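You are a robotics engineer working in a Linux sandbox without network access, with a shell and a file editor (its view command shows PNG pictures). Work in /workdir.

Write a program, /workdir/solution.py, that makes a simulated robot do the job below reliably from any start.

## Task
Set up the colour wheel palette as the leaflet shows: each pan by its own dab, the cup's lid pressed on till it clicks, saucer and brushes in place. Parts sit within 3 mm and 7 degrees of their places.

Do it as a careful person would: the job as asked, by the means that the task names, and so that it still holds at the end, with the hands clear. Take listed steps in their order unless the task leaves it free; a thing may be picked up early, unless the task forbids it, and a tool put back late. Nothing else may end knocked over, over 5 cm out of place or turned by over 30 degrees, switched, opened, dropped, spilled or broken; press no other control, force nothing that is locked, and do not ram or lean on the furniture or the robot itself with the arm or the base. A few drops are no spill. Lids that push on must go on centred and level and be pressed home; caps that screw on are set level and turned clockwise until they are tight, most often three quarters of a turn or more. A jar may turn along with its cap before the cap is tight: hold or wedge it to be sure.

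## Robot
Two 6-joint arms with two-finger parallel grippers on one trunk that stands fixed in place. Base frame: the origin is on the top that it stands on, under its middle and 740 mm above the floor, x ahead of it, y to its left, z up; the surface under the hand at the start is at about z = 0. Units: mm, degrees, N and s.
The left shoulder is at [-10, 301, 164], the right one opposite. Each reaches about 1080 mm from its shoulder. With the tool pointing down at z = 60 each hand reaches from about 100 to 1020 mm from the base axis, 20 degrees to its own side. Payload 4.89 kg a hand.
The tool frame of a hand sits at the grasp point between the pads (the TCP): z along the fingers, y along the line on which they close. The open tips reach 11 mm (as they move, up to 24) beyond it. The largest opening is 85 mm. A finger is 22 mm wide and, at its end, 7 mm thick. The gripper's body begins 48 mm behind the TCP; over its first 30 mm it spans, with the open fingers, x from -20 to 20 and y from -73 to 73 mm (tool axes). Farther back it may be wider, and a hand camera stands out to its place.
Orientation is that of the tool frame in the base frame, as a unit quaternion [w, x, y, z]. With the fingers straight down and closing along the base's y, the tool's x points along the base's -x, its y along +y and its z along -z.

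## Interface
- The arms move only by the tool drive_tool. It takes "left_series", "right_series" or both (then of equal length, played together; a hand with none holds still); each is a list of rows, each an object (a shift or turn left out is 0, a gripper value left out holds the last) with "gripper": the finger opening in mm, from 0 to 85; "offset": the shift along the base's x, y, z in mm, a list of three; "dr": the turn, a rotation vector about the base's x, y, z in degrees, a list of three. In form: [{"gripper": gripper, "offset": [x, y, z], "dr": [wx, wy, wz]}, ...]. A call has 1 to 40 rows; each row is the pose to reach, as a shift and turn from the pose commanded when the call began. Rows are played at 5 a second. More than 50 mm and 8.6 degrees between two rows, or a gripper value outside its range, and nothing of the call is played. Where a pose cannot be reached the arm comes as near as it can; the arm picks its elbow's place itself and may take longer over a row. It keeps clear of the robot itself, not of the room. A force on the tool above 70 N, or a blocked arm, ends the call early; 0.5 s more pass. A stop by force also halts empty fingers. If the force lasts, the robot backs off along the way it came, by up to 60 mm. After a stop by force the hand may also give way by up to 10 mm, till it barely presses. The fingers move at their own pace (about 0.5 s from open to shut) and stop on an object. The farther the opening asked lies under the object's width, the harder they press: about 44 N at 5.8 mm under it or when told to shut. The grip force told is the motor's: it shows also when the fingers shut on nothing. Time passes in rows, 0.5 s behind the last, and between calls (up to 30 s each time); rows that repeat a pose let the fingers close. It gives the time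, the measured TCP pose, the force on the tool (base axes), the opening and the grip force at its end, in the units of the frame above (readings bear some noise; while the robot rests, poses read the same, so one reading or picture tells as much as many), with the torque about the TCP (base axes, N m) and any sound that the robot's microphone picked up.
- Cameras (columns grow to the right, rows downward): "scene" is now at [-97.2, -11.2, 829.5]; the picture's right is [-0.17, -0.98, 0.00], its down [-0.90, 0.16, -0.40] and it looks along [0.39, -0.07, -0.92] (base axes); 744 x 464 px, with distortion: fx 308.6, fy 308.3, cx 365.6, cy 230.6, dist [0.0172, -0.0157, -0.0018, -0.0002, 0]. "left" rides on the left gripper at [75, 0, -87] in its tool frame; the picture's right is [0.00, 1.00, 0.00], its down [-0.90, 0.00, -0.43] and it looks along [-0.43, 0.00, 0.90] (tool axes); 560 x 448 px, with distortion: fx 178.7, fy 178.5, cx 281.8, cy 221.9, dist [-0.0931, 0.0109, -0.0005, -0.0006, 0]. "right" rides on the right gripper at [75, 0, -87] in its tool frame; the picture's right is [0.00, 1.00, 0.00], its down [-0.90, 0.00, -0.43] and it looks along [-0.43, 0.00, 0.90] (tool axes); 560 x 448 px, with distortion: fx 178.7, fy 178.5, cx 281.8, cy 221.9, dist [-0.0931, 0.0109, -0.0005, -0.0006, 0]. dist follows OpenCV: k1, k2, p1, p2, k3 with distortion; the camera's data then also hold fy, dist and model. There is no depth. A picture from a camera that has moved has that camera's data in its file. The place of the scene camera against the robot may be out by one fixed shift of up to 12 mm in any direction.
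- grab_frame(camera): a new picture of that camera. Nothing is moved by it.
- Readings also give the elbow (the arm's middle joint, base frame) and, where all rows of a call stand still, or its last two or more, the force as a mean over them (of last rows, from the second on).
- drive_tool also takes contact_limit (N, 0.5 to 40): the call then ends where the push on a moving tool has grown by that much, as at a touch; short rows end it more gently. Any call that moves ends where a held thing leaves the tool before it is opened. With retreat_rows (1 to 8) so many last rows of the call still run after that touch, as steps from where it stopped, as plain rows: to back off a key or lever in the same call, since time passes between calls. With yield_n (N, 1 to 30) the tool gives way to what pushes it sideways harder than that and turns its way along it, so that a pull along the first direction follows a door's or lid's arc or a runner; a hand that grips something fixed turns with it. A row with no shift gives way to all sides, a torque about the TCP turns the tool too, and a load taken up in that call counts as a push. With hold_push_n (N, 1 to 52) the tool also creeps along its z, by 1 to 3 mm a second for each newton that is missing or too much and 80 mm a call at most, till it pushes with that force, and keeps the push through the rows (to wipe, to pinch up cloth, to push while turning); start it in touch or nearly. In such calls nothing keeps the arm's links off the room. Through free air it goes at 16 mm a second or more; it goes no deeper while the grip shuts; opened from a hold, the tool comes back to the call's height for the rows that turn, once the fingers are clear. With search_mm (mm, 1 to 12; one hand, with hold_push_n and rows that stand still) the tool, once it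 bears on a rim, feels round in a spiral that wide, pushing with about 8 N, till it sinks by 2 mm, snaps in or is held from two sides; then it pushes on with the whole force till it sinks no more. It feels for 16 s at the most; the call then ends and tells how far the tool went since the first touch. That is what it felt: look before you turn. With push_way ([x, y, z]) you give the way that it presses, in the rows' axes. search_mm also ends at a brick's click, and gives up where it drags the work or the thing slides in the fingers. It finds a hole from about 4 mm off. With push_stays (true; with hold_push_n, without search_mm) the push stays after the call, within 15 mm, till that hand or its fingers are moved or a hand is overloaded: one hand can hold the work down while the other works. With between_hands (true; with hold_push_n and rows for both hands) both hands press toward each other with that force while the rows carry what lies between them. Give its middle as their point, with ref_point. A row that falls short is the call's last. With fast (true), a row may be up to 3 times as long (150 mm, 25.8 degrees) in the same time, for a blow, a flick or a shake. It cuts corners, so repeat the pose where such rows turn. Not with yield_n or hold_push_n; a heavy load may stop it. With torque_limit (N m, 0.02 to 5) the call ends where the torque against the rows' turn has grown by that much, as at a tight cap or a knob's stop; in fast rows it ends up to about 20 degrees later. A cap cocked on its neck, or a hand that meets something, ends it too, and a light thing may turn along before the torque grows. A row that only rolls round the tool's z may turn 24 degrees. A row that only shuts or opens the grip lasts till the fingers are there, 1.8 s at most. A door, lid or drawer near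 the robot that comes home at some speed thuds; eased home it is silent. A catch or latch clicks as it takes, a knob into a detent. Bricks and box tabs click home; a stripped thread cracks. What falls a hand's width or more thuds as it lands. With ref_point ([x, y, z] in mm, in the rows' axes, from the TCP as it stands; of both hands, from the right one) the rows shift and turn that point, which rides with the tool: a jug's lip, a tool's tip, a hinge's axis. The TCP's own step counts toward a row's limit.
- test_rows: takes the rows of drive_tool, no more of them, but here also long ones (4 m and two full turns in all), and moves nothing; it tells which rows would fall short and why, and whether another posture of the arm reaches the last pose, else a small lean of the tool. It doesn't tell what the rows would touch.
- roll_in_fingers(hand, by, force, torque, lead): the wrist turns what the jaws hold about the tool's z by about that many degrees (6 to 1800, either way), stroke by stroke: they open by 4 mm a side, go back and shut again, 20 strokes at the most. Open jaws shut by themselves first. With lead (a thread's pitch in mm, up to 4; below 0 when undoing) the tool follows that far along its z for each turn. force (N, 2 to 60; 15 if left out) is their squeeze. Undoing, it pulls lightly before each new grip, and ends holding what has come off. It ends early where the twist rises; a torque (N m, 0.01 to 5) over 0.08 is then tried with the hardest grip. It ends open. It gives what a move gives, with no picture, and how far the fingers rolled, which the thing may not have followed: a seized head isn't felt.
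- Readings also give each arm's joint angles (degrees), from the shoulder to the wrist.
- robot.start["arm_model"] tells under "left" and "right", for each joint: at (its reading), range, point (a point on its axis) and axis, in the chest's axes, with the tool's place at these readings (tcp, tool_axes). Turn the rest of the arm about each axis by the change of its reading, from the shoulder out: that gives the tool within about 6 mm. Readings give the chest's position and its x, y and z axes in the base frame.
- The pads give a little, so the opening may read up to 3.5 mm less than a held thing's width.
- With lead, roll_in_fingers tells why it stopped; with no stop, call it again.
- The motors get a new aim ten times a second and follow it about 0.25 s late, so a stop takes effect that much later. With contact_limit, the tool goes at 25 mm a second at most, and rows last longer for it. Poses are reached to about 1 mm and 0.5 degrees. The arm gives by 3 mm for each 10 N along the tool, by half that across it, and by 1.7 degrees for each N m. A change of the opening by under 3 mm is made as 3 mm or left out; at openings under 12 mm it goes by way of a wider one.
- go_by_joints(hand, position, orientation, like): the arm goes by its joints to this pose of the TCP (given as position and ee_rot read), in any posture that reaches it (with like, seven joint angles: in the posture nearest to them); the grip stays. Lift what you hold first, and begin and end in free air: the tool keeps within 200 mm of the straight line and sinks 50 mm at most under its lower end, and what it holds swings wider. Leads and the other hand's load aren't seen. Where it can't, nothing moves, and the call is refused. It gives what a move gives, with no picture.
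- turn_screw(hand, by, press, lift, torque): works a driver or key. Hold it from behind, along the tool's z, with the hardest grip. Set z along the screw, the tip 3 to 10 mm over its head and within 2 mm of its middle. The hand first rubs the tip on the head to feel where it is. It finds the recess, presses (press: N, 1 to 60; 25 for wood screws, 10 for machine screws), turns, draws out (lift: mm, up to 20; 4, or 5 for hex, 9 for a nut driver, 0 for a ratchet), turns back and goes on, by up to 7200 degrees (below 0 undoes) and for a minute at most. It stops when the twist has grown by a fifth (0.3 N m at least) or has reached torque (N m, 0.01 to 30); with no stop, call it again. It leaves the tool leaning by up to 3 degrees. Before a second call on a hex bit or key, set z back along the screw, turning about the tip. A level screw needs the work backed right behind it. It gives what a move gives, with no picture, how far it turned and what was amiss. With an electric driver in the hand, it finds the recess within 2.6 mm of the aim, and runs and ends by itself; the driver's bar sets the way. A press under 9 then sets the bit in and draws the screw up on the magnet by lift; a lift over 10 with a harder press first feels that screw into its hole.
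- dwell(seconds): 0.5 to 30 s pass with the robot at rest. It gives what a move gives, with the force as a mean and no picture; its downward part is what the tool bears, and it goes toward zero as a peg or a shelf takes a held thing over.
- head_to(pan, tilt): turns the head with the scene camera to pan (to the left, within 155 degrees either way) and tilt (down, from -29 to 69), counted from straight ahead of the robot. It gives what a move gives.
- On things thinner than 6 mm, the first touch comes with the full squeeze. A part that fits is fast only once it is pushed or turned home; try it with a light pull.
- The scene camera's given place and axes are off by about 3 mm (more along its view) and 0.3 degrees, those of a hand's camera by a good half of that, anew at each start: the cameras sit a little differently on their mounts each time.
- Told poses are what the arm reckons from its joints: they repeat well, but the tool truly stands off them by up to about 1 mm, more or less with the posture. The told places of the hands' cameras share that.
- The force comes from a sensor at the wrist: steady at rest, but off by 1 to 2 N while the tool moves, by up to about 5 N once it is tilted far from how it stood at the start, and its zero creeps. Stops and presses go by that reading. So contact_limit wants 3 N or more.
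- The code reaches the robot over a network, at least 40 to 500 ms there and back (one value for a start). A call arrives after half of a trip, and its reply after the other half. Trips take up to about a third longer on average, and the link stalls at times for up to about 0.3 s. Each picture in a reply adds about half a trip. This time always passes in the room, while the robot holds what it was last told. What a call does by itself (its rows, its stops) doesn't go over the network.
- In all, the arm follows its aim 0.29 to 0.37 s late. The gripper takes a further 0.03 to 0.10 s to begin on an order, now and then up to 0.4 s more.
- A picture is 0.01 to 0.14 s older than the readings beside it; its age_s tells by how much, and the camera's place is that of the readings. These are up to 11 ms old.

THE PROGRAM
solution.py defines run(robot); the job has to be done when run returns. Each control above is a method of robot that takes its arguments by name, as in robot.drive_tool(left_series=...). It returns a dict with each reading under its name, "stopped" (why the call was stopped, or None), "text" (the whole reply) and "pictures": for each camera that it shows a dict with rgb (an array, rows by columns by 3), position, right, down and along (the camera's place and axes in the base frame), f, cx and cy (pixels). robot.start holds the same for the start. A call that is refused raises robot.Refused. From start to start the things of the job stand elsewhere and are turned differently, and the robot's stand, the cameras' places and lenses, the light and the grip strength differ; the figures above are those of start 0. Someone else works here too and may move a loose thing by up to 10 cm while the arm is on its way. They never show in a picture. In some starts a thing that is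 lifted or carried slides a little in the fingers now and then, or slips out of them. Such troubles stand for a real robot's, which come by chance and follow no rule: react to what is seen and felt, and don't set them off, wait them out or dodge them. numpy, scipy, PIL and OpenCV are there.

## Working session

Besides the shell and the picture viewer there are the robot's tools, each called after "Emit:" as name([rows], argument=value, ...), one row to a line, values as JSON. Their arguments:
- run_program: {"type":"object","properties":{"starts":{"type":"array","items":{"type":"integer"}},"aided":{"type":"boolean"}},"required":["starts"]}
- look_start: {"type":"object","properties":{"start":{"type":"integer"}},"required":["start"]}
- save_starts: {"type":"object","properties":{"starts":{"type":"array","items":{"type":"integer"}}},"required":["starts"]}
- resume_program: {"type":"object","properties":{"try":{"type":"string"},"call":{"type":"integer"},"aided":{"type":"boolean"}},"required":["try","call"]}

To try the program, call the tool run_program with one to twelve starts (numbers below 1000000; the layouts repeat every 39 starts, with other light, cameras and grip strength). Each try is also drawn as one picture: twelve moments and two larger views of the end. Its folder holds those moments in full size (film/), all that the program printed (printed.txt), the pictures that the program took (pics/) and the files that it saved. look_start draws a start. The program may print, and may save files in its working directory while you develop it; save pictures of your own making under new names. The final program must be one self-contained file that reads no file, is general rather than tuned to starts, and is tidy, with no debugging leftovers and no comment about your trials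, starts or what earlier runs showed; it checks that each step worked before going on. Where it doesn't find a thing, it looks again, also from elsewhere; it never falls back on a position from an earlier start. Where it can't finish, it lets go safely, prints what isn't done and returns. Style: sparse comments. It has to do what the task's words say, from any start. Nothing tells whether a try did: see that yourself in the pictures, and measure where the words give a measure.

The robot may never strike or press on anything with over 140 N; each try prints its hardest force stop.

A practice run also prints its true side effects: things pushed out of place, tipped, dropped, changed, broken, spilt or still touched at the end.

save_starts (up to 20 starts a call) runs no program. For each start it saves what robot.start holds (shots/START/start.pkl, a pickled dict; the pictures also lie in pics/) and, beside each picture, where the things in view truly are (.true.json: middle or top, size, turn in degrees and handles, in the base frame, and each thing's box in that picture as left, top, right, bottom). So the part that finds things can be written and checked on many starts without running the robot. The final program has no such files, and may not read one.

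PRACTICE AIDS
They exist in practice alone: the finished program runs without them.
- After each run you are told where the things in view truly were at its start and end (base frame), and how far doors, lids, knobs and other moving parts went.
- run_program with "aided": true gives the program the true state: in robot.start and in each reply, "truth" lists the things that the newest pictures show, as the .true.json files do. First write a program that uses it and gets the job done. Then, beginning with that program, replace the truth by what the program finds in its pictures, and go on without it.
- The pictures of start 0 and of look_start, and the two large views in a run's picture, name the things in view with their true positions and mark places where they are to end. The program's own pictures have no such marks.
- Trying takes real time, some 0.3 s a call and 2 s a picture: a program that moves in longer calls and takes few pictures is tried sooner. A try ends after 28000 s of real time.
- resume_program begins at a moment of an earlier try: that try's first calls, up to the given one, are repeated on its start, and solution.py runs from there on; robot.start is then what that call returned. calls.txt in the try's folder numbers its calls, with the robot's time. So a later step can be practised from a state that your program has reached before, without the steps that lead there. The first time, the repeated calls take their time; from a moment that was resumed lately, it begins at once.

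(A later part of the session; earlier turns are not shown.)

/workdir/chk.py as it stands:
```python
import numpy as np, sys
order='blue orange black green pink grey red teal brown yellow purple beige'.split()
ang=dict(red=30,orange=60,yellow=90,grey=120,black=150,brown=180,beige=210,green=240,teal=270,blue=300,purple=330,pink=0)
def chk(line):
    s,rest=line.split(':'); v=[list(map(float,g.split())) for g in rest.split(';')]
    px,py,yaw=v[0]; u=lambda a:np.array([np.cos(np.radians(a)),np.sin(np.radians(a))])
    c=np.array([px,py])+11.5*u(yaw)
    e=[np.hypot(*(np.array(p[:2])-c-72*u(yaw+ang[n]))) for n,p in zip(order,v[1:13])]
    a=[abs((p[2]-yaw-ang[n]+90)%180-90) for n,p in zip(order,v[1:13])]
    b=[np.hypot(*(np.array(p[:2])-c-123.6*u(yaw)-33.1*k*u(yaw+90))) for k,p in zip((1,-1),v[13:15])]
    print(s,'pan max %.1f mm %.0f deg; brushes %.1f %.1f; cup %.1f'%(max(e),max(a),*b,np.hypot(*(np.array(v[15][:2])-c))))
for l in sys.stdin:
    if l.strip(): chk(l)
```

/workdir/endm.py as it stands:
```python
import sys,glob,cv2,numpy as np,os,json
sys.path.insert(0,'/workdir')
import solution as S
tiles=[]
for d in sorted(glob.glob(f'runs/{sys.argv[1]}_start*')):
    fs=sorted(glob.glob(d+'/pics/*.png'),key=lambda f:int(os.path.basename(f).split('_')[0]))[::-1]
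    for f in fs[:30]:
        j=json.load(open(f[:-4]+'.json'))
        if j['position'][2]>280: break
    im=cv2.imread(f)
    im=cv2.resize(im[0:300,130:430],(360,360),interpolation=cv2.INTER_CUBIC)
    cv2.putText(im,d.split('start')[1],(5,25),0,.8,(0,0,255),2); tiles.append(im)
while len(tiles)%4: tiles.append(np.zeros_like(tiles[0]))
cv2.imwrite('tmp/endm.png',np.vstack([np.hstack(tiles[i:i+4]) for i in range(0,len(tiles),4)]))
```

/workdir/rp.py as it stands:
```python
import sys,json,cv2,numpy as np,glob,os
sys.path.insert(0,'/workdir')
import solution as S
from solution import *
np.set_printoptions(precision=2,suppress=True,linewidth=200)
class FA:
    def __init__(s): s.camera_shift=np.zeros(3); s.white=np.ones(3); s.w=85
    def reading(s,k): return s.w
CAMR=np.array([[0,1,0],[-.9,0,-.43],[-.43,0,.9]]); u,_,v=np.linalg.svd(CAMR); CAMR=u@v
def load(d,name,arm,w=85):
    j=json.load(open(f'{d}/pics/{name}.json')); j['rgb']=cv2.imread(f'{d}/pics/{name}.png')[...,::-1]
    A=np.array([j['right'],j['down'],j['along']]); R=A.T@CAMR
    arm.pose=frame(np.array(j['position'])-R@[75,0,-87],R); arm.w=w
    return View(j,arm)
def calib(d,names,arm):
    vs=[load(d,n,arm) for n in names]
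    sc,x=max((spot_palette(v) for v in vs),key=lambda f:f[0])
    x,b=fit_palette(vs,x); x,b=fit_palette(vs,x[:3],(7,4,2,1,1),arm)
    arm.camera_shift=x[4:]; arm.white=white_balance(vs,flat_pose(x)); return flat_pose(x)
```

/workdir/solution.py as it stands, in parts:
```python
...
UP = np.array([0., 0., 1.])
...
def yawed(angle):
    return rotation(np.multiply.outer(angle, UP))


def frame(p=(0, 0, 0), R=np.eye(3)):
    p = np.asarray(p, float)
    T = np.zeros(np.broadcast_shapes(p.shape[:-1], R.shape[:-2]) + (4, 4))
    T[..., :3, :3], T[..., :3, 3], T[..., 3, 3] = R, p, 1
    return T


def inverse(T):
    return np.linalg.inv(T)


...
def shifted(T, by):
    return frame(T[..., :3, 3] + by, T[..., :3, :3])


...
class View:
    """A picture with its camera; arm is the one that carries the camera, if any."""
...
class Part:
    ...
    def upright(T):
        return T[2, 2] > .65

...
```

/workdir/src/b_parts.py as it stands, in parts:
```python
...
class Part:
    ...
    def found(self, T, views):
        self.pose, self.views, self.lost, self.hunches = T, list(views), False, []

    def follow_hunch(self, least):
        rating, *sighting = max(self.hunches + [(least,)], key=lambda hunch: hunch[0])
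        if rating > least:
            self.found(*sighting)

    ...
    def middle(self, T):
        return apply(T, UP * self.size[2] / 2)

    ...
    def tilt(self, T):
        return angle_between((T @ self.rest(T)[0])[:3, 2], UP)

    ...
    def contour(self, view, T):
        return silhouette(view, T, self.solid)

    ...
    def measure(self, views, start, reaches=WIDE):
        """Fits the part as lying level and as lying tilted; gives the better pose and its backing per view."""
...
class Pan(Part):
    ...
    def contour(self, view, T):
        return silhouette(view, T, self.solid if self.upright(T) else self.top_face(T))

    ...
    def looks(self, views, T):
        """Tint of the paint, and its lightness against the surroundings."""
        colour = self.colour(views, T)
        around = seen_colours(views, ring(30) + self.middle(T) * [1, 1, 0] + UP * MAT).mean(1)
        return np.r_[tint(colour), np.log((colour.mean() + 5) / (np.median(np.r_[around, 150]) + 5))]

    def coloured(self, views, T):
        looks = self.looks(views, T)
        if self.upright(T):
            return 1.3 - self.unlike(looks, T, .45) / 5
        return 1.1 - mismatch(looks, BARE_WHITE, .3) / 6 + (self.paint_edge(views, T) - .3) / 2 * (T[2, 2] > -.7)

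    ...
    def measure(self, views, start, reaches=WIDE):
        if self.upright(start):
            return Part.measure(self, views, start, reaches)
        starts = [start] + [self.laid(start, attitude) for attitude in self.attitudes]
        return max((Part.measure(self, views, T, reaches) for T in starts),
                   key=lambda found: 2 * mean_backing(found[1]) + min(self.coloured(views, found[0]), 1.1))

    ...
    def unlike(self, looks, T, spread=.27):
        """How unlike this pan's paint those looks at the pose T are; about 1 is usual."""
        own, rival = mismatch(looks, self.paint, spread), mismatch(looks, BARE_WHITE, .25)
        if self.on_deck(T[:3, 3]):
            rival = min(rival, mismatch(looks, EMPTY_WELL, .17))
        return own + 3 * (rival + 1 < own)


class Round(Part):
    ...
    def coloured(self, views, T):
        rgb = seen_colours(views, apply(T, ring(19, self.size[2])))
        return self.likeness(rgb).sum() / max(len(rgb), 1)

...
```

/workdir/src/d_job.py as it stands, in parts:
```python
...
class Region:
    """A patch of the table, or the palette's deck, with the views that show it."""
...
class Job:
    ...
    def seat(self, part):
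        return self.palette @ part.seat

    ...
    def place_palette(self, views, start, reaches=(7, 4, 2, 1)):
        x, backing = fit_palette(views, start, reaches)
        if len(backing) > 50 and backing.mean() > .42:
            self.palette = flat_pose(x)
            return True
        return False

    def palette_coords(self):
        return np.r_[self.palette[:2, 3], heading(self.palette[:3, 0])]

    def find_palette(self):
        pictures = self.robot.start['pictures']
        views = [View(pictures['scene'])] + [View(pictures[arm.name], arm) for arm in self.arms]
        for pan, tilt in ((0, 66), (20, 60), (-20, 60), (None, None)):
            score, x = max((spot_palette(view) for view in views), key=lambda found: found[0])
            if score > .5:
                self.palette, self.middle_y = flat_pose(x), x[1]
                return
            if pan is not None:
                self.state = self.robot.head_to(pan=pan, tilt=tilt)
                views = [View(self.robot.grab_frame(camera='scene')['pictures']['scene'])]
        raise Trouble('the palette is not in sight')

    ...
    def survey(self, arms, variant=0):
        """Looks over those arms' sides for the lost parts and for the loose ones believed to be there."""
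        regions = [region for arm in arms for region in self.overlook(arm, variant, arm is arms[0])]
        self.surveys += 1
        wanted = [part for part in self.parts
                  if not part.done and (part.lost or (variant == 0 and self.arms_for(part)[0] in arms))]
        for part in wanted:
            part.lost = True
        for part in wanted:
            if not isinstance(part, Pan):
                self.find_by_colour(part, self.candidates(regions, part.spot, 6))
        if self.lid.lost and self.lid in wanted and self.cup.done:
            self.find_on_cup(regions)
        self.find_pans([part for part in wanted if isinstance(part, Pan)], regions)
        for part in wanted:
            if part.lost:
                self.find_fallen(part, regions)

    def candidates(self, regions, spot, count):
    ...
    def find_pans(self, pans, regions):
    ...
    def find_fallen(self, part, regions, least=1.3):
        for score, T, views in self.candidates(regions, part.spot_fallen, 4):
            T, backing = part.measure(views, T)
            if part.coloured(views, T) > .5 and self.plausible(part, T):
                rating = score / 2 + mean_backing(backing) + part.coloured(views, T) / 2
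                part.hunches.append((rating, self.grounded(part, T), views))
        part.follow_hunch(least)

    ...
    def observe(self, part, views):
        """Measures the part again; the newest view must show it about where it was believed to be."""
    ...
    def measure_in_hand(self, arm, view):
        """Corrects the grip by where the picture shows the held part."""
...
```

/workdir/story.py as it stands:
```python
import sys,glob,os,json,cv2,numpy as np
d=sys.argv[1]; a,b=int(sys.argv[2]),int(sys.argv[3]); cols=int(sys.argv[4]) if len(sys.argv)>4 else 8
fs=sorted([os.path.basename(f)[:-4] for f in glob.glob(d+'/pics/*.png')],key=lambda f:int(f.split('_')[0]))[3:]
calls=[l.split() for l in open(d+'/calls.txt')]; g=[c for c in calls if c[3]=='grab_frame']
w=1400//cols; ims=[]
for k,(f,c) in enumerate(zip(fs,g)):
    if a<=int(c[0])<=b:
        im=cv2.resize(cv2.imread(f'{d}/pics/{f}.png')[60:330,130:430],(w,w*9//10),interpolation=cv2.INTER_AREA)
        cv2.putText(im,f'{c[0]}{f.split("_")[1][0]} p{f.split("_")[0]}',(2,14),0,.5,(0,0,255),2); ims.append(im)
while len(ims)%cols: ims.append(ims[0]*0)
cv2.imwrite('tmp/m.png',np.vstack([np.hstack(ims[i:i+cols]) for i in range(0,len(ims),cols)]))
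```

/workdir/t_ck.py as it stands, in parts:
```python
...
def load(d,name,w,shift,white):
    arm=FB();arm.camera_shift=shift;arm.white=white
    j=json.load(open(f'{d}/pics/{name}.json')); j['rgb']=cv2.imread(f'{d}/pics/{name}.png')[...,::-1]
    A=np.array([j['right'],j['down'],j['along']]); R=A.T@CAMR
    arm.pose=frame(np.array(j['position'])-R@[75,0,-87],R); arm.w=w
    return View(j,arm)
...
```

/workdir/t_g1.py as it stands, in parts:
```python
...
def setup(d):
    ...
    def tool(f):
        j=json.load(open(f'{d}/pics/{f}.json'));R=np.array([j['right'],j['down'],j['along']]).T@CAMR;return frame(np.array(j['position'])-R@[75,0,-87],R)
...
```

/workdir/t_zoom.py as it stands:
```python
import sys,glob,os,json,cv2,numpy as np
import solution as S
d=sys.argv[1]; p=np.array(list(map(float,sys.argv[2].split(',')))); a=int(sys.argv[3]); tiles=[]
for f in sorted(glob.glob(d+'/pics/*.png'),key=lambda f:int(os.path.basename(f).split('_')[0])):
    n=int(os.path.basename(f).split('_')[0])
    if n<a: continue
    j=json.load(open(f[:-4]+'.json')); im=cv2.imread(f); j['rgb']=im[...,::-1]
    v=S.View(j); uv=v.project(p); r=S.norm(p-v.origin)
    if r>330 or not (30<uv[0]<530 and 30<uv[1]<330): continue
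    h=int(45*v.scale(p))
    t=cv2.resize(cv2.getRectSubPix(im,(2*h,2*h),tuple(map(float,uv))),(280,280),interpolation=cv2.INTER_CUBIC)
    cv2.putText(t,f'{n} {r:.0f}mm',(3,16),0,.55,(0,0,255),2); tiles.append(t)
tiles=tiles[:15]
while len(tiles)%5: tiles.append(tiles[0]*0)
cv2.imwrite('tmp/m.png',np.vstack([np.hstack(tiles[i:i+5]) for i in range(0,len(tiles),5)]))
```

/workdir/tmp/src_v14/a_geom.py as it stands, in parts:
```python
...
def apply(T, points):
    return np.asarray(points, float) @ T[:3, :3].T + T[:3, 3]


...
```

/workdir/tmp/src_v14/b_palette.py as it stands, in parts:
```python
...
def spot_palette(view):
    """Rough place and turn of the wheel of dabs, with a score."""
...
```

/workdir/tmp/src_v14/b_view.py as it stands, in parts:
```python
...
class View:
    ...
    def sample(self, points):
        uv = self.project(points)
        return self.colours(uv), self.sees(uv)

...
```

View /workdir/tmp/m.png

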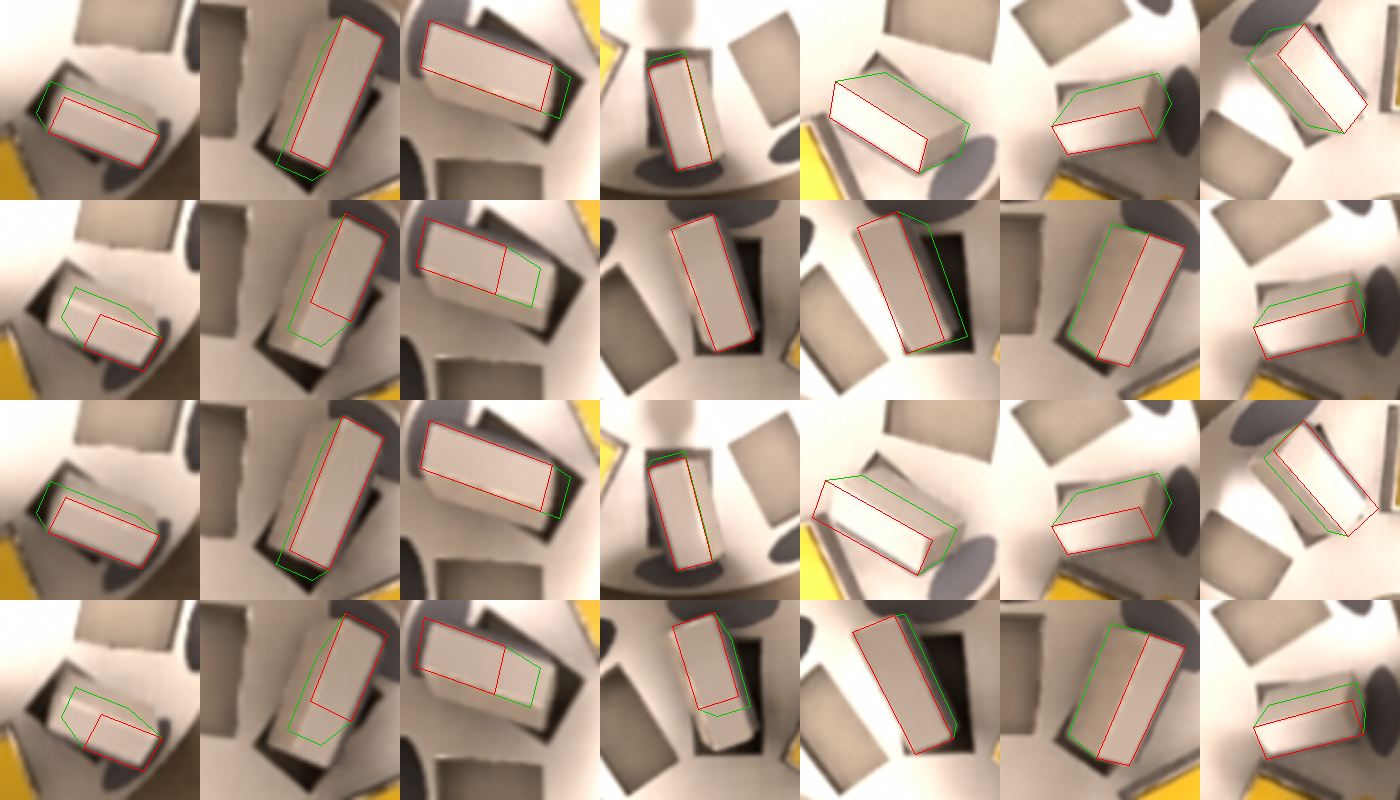

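```bash
cd /workdir && python3 story.py runs/076_start50718 740 1010 9; cat > t_g5.py <<'E'
from t_g1 import *
d='runs/076_start50718'; j,A,fs,tool=setup(d); L=A['left']; p=j.parts[9]
def sh(t,T,b=None,V=None): print(t,p.middle(T),T[:3,2],round(p.tilt(T)),b,V and round(p.coloured(V,T),2))
V=[load(d,n+'_left',L,85) for n in ('410','413','416')]; j.place_palette(V,j.palette_coords())
for q in j.parts[:9]: q.found(j.seat(q),[]); q.done=True
reg=[Region(V,j.palette[:2,3],(175,175),True)]
j.find_pans([p],reg); sh('find_pans',p.pose,p.measure(V,p.pose)[1],V); print(p.unlike(p.looks(V,p.pose),p.pose))
p.lost=True; j.find_fallen(p,reg); T0=p.pose
for a,b_,w in (('423','429',40),('437','442',40)):
    W=[load(d,a+'_left',L,85)]; T,b=p.measure(V+W,T0); sh(a,T,b,W)
    W.append(load(d,b_+'_left',L,w)); T2,b=p.measure(W,T); sh(b_,T2,b,W[-1:]); v=W[-1]
    print(v.tool[:3,3],v.tool[:3,2],(p.middle(T)-v.tool[:3,3])@v.tool[:3,:3],'visible',v.sample(apply(T,p.contour(v,T)[0]))[1].mean())
E
python3 t_g5.py
```

```text
find_pans [200.47  11.84  17.98] [-0.06 -0.08  1.  ] 6 [0.59 0.63 0.79] 0.95
1.7533650319805096
423 [238.78  71.83  28.3 ] [0.77 0.64 0.  ] 0 [0.66 0.7  0.65 0.72] 1.2
429 [238.47  72.19  26.21] [ 0.77  0.64 -0.  ] 0 [0.73 0.45] 0.8
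[196.95   6.11  66.39] [ 0.01  0.14 -0.99] [-63.36 -36.    47.01] visible 0.4722222222222222
437 [235.67  73.32  24.2 ] [ 0.71  0.69 -0.16] 19 [0.6  0.75 0.69 0.66] 0.99
442 [236.43  73.72  24.49] [ 0.74  0.67 -0.06] 14 [0.67  nan] -1.0
[189.49  19.59  76.21] [ 0.  0. -1.] [-40.82  57.68  52.26] visible 0.13513513513513514
```

View /workdir/tmp/m.png

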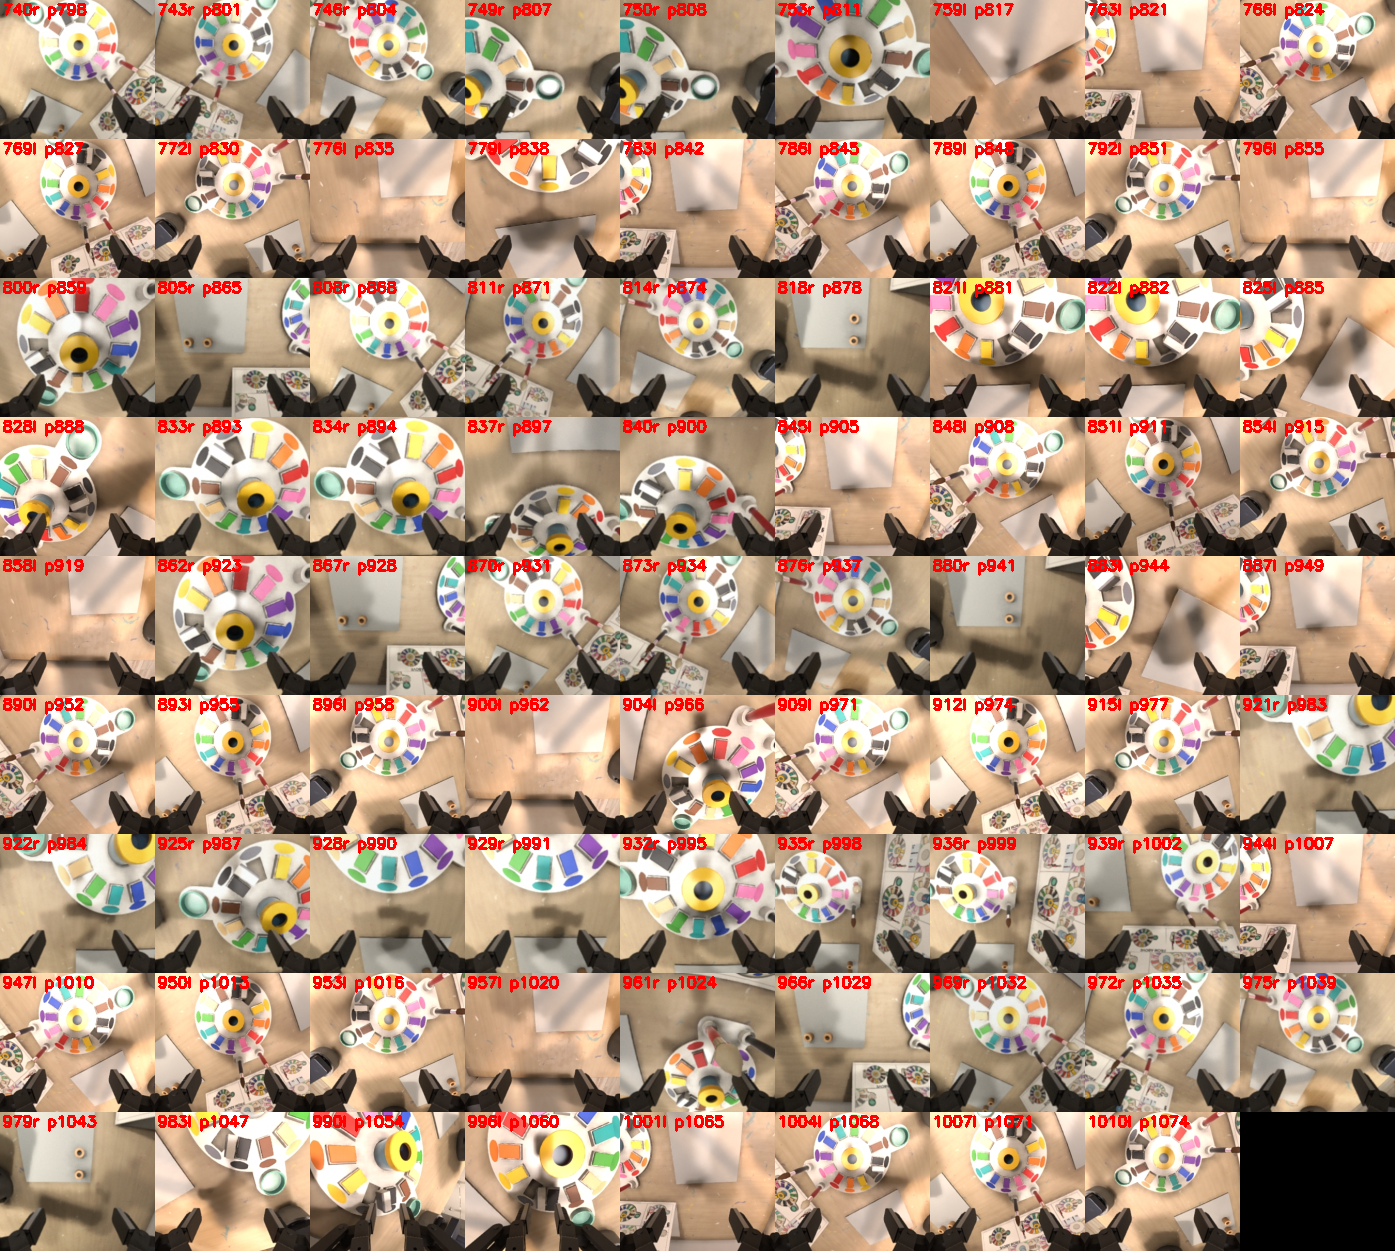

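```bash
cd /workdir && cat > t_g6.py <<'E'
from t_g1 import *
d='runs/076_start50718'; j,A,fs,tool=setup(d); L=A['left']; p=j.parts[9]
def sh(t,T,b=None,V=None): print(t,p.middle(T),T[:3,2],round(p.tilt(T)),b,V and round(p.coloured(V,T),2))
for h,names in (('left',('824','827','830')),('right',('868','871','874')),('left',('1010','1013','1016')),('right',('1032','1035','1039'))):
    V=[load(d,f'{n}_{h}',A[h],85) for n in names]; j.place_palette(V,j.palette_coords())
    for q in j.parts:
        if q is not p: q.found(j.seat(q),[]); q.done=True
    reg=[Region(V,j.palette[:2,3],(175,175),True)]; p.lost=True; p.hunches=[]
    j.find_fallen(p,reg,9)
    for r,T,_ in p.hunches: sh(f'{h} {r:.2f}',T)
p.follow_hunch(0); T=p.pose
W=[load(d,'1047_left',L,85)]; T,b=p.measure(V+W,T); sh('1047',T,b,W)
for n in ('1054','1060'):
    W.append(load(d,n+'_left',L,30)); T,b=p.measure(W,T); sh(n,T,b,W[-1:]); v=W[-1]
    print(v.tool[:3,3],v.tool[:3,2],(p.middle(T)-v.tool[:3,3])@v.tool[:3,:3],'visible',v.sample(apply(T,p.contour(v,T)[0]))[1].mean())
E
python3 t_g6.py & cat > t_g7.py <<'E'
from t_g1 import *
for d in sorted(glob.glob('runs/075_*'))[::2]:
    j,A,fs,tool=setup(d); p=j.parts[9]; out=[]
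    for q in j.parts: q.lost=True
    for h in A:
        first=[f for f in fs[:14] if h in f]
        V=[load(d,f,A[h]) for f in first if abs(tool(f)[2,3]-125)<2][:3]
        p.hunches=[]; j.find_fallen(p,[Region(V,j.palette[:2,3],(175,175),True)],9); out.append(max([x[0] for x in p.hunches]+[0]))
    last=[f for f in fs if abs(tool(f)[2,3]-205)<2][:3]; V=[load(d,f,A[f.split('_')[1]]) for f in last]
    j.place_palette(V,j.palette_coords()) or j.place_palette(V,spot_palette(V[0])[1])
    for q in j.parts: q.found(j.seat(q),[])
    p.lost=True; j.find_fallen(p,[Region(V,j.palette[:2,3],(175,175),True)],9); out.append(max([x[0] for x in p.hunches]+[0]))
    print(d,np.array(out),flush=True)
E
python3 t_g7.py > tmp/g7.txt; wait; cat tmp/g7.txt; python3 t_zoom.py runs/076_start50718 222,64,26 1039
```

```text
left 1.63 [221.03  64.27  26.26] [0.55 0.83 0.  ] 0 None None
left 1.08 [181.84  35.09  20.17] [ 0. -0.  1.] 0 None None
left 1.10 [370.28  27.04  18.16] [-0. -0.  1.] 0 None None
right 1.40 [219.7   60.69  27.8 ] [-0.52 -0.85 -0.  ] 0 None None
right 1.08 [243.45 -75.67  20.75] [ 0.  0. -1.] 0 None None
right 1.07 [364.6  -34.92  17.71] [-0. -0. -1.] 0 None None
right 1.01 [175.25  31.18  21.67] [-0.  0.  1.] 0 None None
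left 1.62 [220.92  64.46  26.41] [0.56 0.83 0.  ] 0 None None
left 1.05 [369.59  26.7   20.38] [ 0. -0.  1.] 0 None None
left 1.20 [332.61  62.4   25.39] [ 0.31 -0.6   0.74] 42 None None
right 1.46 [219.31  60.9   27.34] [-0.55 -0.84 -0.  ] 0 None None
right 1.09 [370.58  27.64  20.48] [-0. -0.  1.] 0 None None
right 1.03 [183.1   32.3   33.36] [-0. -0. -1.] 0 None None
1047 [220.68  64.8   24.74] [0.55 0.83 0.  ] 0 [0.63 0.58 0.63 0.46] 1.13
1054 [220.37  64.63  25.35] [ 0.54  0.84 -0.  ] 0 [0.49 0.74] 1.07
[228.52  87.12  68.9 ] [-0.23 -0.58 -0.78] [-1.33 -8.62 48.92] visible 1.0
1060 [220.4   65.02  25.85] [ 0.55  0.84 -0.  ] 0 [0.45 0.71 0.59] 1.12
[219.12  60.97  82.08] [ 0.   -0.01 -1.  ] [-1.32 -4.38 56.2 ] visible 1.0
runs/075_start46829 [1.06 1.1  1.12]
runs/075_start50700 [1.1  0.   1.14]
runs/075_start50707 [1.35 1.1  1.16]
runs/075_start50716 [1.26 1.1  1.35]
runs/075_start50724 [1.18 1.12 1.17]
runs/075_start50733 [1.32 1.09 1.09]
```

View /workdir/tmp/m.png

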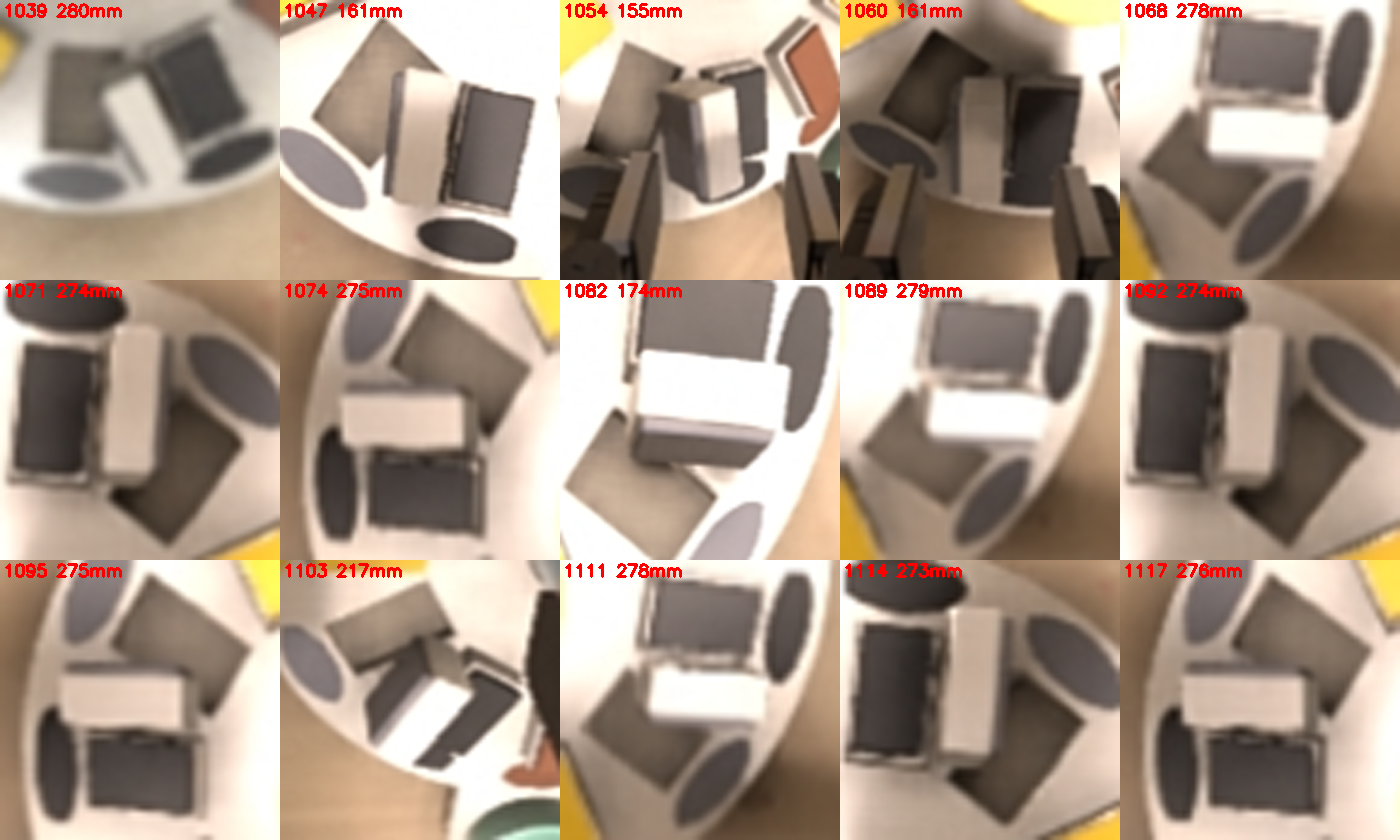

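```bash
cd /workdir && python3 - <<'E'
p='src/d_job.py'; s=open(p).read()
old='''        self.surveys += 1
        wanted'''
new='''        dull = [part for part in self.parts
                if self.surveys and part.lost and isinstance(part, Pan) and part.paint[1] < .13]
        self.surveys += 1
        wanted'''
assert s.count(old)==1; s=s.replace(old,new)
old='''            if part.lost:
                self.find_fallen(part, regions)
'''
new=old+'''        for part in dull:  # wells and shadows can pass for these paints, so a clearly fallen pan counts for more
            if not part.lost and part.upright(part.pose):
                self.find_fallen(part, regions, 1.45)
'''
assert s.count(old)==1; s=s.replace(old,new); open(p,'w').write(s)
E
./build.sh; awk 'length>120' solution.py; cat > t_g8.py <<'E'
from t_g1 import *
d='runs/076_start50718'; j,A,fs,tool=setup(d); L=A['left']; p=j.parts[9]
S0=[load(d,fs[0],L),load(d,fs[4],L)]
V=[load(d,n+'_left',L,w) for n,w in (('374',85),('379',46))]
p.found(frame([328.7,184.8,10],yawed(2)),S0)
j.observe(p,S0+V[:1]); print(p.middle(p.pose),p.tilt(p.pose))
v=load(d,'388_left',L,33); j.place_palette([v],j.palette_coords())
class H:
    held=p; grip=inverse(shifted(j.seat(p),28*UP))@v.tool
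    def take(s,part,grip): print('took',(grip-s.grip)[:3,3])
try: j.measure_in_hand(H(),v)
except Trouble as t: print(t)
E
python3 t_g8.py; diff tmp/solution_v14.py solution.py | wc -l
```

```text
[328.89 170.39  13.73] 33.342444727667335
took [  0.15 -22.16   0.33]
it hangs at the very edge of the fingers
49
```

Emit:
resume_program(try="076_start50718", call=359)

```text
start 50718: the program crashed; ended at 593 s after 0 calls; force stops 0; side effects: none; picture: runs/077_start50718/film.png
truly, at the start (base frame, mm): colour wheel palette middle [261.0, 6.0, 18.0], turned -5.0 degrees; blue paint pan middle [191.0, 327.0, 14.0], turned 172.0 degrees; orange paint pan middle [214.0, 275.0, 14.0], turned 5.0 degrees; black paint pan middle [243.0, 224.0, 14.0], turned -84.0 degrees; green paint pan middle [270.0, 388.0, 13.0], turned 93.0 degrees; pink paint pan middle [268.0, 316.0, 14.0], turned 79.0 degrees; grey paint pan middle [330.0, 170.0, 12.0], turned -177.0 degrees; red paint pan middle [181.0, -229.0, 11.0], turned -140.0 degrees; teal paint pan middle [246.0, -297.0, 14.0], turned -69.0 degrees; yellow paint pan middle [315.0, -255.0, 14.0], turned 39.0 degrees; purple paint pan middle [335.0, -326.0, 14.0], turned 83.0 degrees; beige paint pan middle [353.0, -430.0, 11.0], turned 176.0 degrees; wash brush middle [373.0, -326.0, 76.0], turned -91.0 degrees; quill brush middle [372.0, -388.0, 76.0], turned -91.0 degrees; water cup middle [379.0, 253.0, 28.0], turned 99.0 degrees; glazed saucer middle [387.0, -230.0, 15.0], turned 120.0 degrees
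truly, at the end (base frame, mm): colour wheel palette middle [258.0, 6.0, 18.0], turned -5.0 degrees; blue paint pan middle [300.0, -60.0, 17.0], turned 114.0 degrees; orange paint pan middle [311.0, 64.0, 17.0], turned -125.0 degrees; black paint pan middle [243.0, 224.0, 14.0], turned -84.0 degrees; green paint pan middle [229.0, -54.0, 17.0], turned 55.0 degrees; pink paint pan middle [341.0, -2.0, 17.0], turned -6.0 degrees; grey paint pan middle [236.0, 72.0, 24.0], turned 131.0 degrees; red paint pan middle [335.0, 35.0, 17.0], turned -155.0 degrees; teal paint pan middle [263.0, -67.0, 17.0], turned -95.0 degrees; brown paint pan middle [187.0, -395.0, 13.0], turned 106.0 degrees; yellow paint pan middle [277.0, 77.0, 17.0], turned 85.0 degrees; purple paint pan middle [329.0, -36.0, 17.0], turned 145.0 degrees; beige paint pan middle [204.0, -26.0, 17.0], turned -155.0 degrees; wash brush middle [373.0, -326.0, 76.0], turned -91.0 degrees; quill brush middle [372.0, -388.0, 76.0], turned -91.0 degrees; water cup middle [379.0, 253.0, 28.0], turned 99.0 degrees
Traceback (most recent call last):
  File "solution.py", line 1854, in run
    job.attempt('stopped', job.work)
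    ~~~~~~~~~~~^^^^^^^^^^^^^^^^^^^^^
  File "solution.py", line 1820, in attempt
    step(*args)
    ~~~~^^^^^^^
  File "solution.py", line 1837, in work
    self.find_palette()
    ~~~~~~~~~~~~~~~~~^^
  File "solution.py", line 1239, in find_palette
    views = [View(pictures['scene'])] + [View(pictures[arm.name], arm) for arm in self.arms]
                  ~~~~~~~~^^^^^^^^^
KeyError: 'scene'
```

```bash
cd /workdir && python3 - <<'E'
p='src/d_job.py'; s=open(p).read()
old='''        pictures = self.robot.start['pictures']
        views = [View(pictures['scene'])] + [View(pictures[arm.name], arm) for arm in self.arms]
'''
new='''        carriers = {arm.name: arm for arm in self.arms}
        views = [View(picture, carriers.get(name)) for name, picture in self.robot.start.get('pictures', {}).items()]
'''
assert s.count(old)==1; s=s.replace(old,new)
old='''            score, x = max((spot_palette(view) for view in views), key=lambda found: found[0])
'''
new='''            score, x = max(map(spot_palette, views), key=lambda found: found[0], default=(0, None))
'''
assert s.count(old)==1; s=s.replace(old,new); open(p,'w').write(s)
E
./build.sh; awk 'length>120' solution.py; python3 -c "
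import pickle,glob;s=pickle.load(open(sorted(glob.glob('shots/*/start.pkl'))[0],'rb'));print(list(s['pictures']))"
```

```text
['scene', 'right', 'left']
```

Emit:
resume_program(try="076_start50718", call=358)

```text
start 50718: the program ran to its end; ended at 1697 s after 618 calls; force stops 0; side effects: none; picture: runs/078_start50718/film.png
truly, at the start (base frame, mm): colour wheel palette middle [261.0, 6.0, 18.0], turned -5.0 degrees; blue paint pan middle [191.0, 327.0, 14.0], turned 172.0 degrees; orange paint pan middle [214.0, 275.0, 14.0], turned 5.0 degrees; black paint pan middle [243.0, 224.0, 14.0], turned -84.0 degrees; green paint pan middle [270.0, 388.0, 13.0], turned 93.0 degrees; pink paint pan middle [268.0, 316.0, 14.0], turned 79.0 degrees; grey paint pan middle [330.0, 170.0, 12.0], turned -177.0 degrees; red paint pan middle [181.0, -229.0, 11.0], turned -140.0 degrees; teal paint pan middle [246.0, -297.0, 14.0], turned -69.0 degrees; yellow paint pan middle [315.0, -255.0, 14.0], turned 39.0 degrees; purple paint pan middle [335.0, -326.0, 14.0], turned 83.0 degrees; beige paint pan middle [353.0, -430.0, 11.0], turned 176.0 degrees; wash brush middle [373.0, -326.0, 76.0], turned -91.0 degrees; quill brush middle [372.0, -388.0, 76.0], turned -91.0 degrees; water cup middle [379.0, 253.0, 28.0], turned 99.0 degrees; glazed saucer middle [387.0, -230.0, 15.0], turned 120.0 degrees
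truly, at the end (base frame, mm): colour wheel palette middle [257.0, 7.0, 18.0], turned -5.0 degrees; blue paint pan middle [299.0, -59.0, 17.0], turned 115.0 degrees; orange paint pan middle [310.0, 65.0, 17.0], turned -125.0 degrees; black paint pan middle [209.0, 47.0, 17.0], turned -35.0 degrees; green paint pan middle [228.0, -53.0, 17.0], turned 55.0 degrees; pink paint pan middle [340.0, 0.0, 17.0], turned -6.0 degrees; grey paint pan middle [238.0, 72.0, 17.0], turned 116.0 degrees; red paint pan middle [334.0, 36.0, 17.0], turned -155.0 degrees; teal paint pan middle [262.0, -66.0, 17.0], turned -95.0 degrees; brown paint pan middle [197.0, 12.0, 17.0], turned -5.0 degrees; yellow paint pan middle [275.0, 78.0, 17.0], turned 85.0 degrees; purple paint pan middle [328.0, -35.0, 17.0], turned 146.0 degrees; beige paint pan middle [204.0, -24.0, 17.0], turned -155.0 degrees; wash brush middle [395.0, 29.0, 79.0], turned -95.0 degrees; quill brush middle [389.0, -37.0, 79.0], turned -96.0 degrees; water cup middle [269.0, 6.0, 31.0], turned 52.0 degrees
beige pan: it is not where it was
grey pan: it is not where it was
grey pan: it is not where it was
grey pan: it is not where it was
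grey pan: it is not where it was
grey pan: it is not where it was
Everything is in its place.
```

```bash
cd /workdir && cp solution.py tmp/solution_v15.py && rm -rf tmp/src_v15 && cp -r src tmp/src_v15 && md5sum solution.py && python3 chk.py <<'E'
50701: 300 -20 -90;238 -67 -150;362 -68 151;336 31 -120;238 4 150;300 -103 91;362 4 30;336 -94 -60;228 -32 -179;300 40 -90;372 -32 0;265 -94 60;264 31 -60;334 -155;267 -156;299 -32
50702: 300 -118 -80;247 -176 -140;369 -155 -20;327 -62 70;234 -106 160;314 -201 99;357 -84 40;348 -185 -50;231 -143 10;289 -59 -80;373 -118 -170;277 -197 -110;255 -75 -50;356 -246;290 -257;302 -130
50705: 314 -18 -92;251 -64 28;375 -68 -32;352 31 59;253 8 148;311 -102 -91;378 5 28;348 -93 -62;242 -27 -2;317 43 87;386 -33 -2;276 -91 58;280 34 118;343 -155;276 -151;314 -30
50709: 243 -35 15;305 -83 135;273 38 -105;184 -13 165;235 -102 75;323 -13 15;203 19 -46;306 18 45;272 -102 106;185 -51 -165;236 38 105;323 -51 165;203 -82 45;366 32;382 -33;255 -33
50712: 308 -113 98;363 -57 38;240 -75 -22;279 -168 -112;373 -128 -22;296 -30 -82;250 -146 -142;262 -45 128;377 -91 -172;316 -173 98;235 -111 -172;333 -35 68;350 -158 -52;256 16;322 25;306 -102
50714: 314 -13 -86;255 -65 -146;380 -56 -26;347 40 -116;251 7 154;320 -97 94;375 16 -146;356 -84 124;243 -29 4;310 47 94;387 -20 -176;284 -89 64;276 35 -56;357 -145;290 -150;316 -24
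50722: 314 -78 -87;254 -129 -147;379 -123 153;348 -26 62;251 -56 153;318 -162 92;375 -52 -148;354 -150 123;243 -94 2;312 -18 93;386 -86 3;281 -154 -117;276 -30 123;354 -212;288 -215;314 -90
50726: 249 -1 -88;189 -50 -148;313 -45 152;284 52 62;186 21 -28;253 -84 -88;311 26 -148;288 -73 -58;177 -15 -178;247 60 92;322 -10 2;216 -75 62;212 49 -58;288 -134;221 -137;249 -13
50728: 253 -40 -10;288 -111 -70;310 12 49;209 5 -40;217 -98 49;334 -55 -11;240 26 110;332 -18 20;251 -113 -101;193 -30 170;277 28 80;319 -89 140;197 -67 -160;392 -32;379 -97;264 -43
50731: 299 -16 -89;238 -64 32;362 -63 -29;335 35 61;236 8 -29;300 -99 -90;361 9 31;336 -89 -59;228 -28 -179;299 44 -89;372 -26 1;265 -90 61;263 34 -60;334 -151;268 -152;300 -27
50735: 302 -21 -90;239 -68 -151;364 -69 -30;338 30 -120;239 4 -30;301 -105 90;364 3 29;337 -95 120;230 -33 -1;302 39 -90;374 -34 0;266 -94 60;266 30 -60;335 -157;268 -156;301 -32
E
python3 endm.py 076; cp tmp/endm.png tmp/endm76.png
```

```text
db4b08a97f8897aa49c4a511afbc38c9  solution.py
50701 pan max 1.0 mm 1 deg; brushes 0.9 0.9; cup 1.1
50702 pan max 1.3 mm 1 deg; brushes 0.7 0.9; cup 0.7
50705 pan max 1.2 mm 1 deg; brushes 1.0 0.9; cup 0.6
50709 pan max 1.3 mm 1 deg; brushes 1.1 1.0; cup 1.3
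50712 pan max 0.9 mm 0 deg; brushes 0.5 0.4; cup 0.6
50714 pan max 1.5 mm 0 deg; brushes 0.7 0.4; cup 1.3
50722 pan max 1.7 mm 1 deg; brushes 0.8 0.4; cup 0.8
50726 pan max 1.3 mm 0 deg; brushes 1.5 0.4; cup 0.6
50728 pan max 1.6 mm 1 deg; brushes 1.2 1.6; cup 1.1
50731 pan max 1.2 mm 1 deg; brushes 0.7 0.4; cup 0.9
50735 pan max 1.5 mm 1 deg; brushes 0.9 0.9; cup 1.1
```

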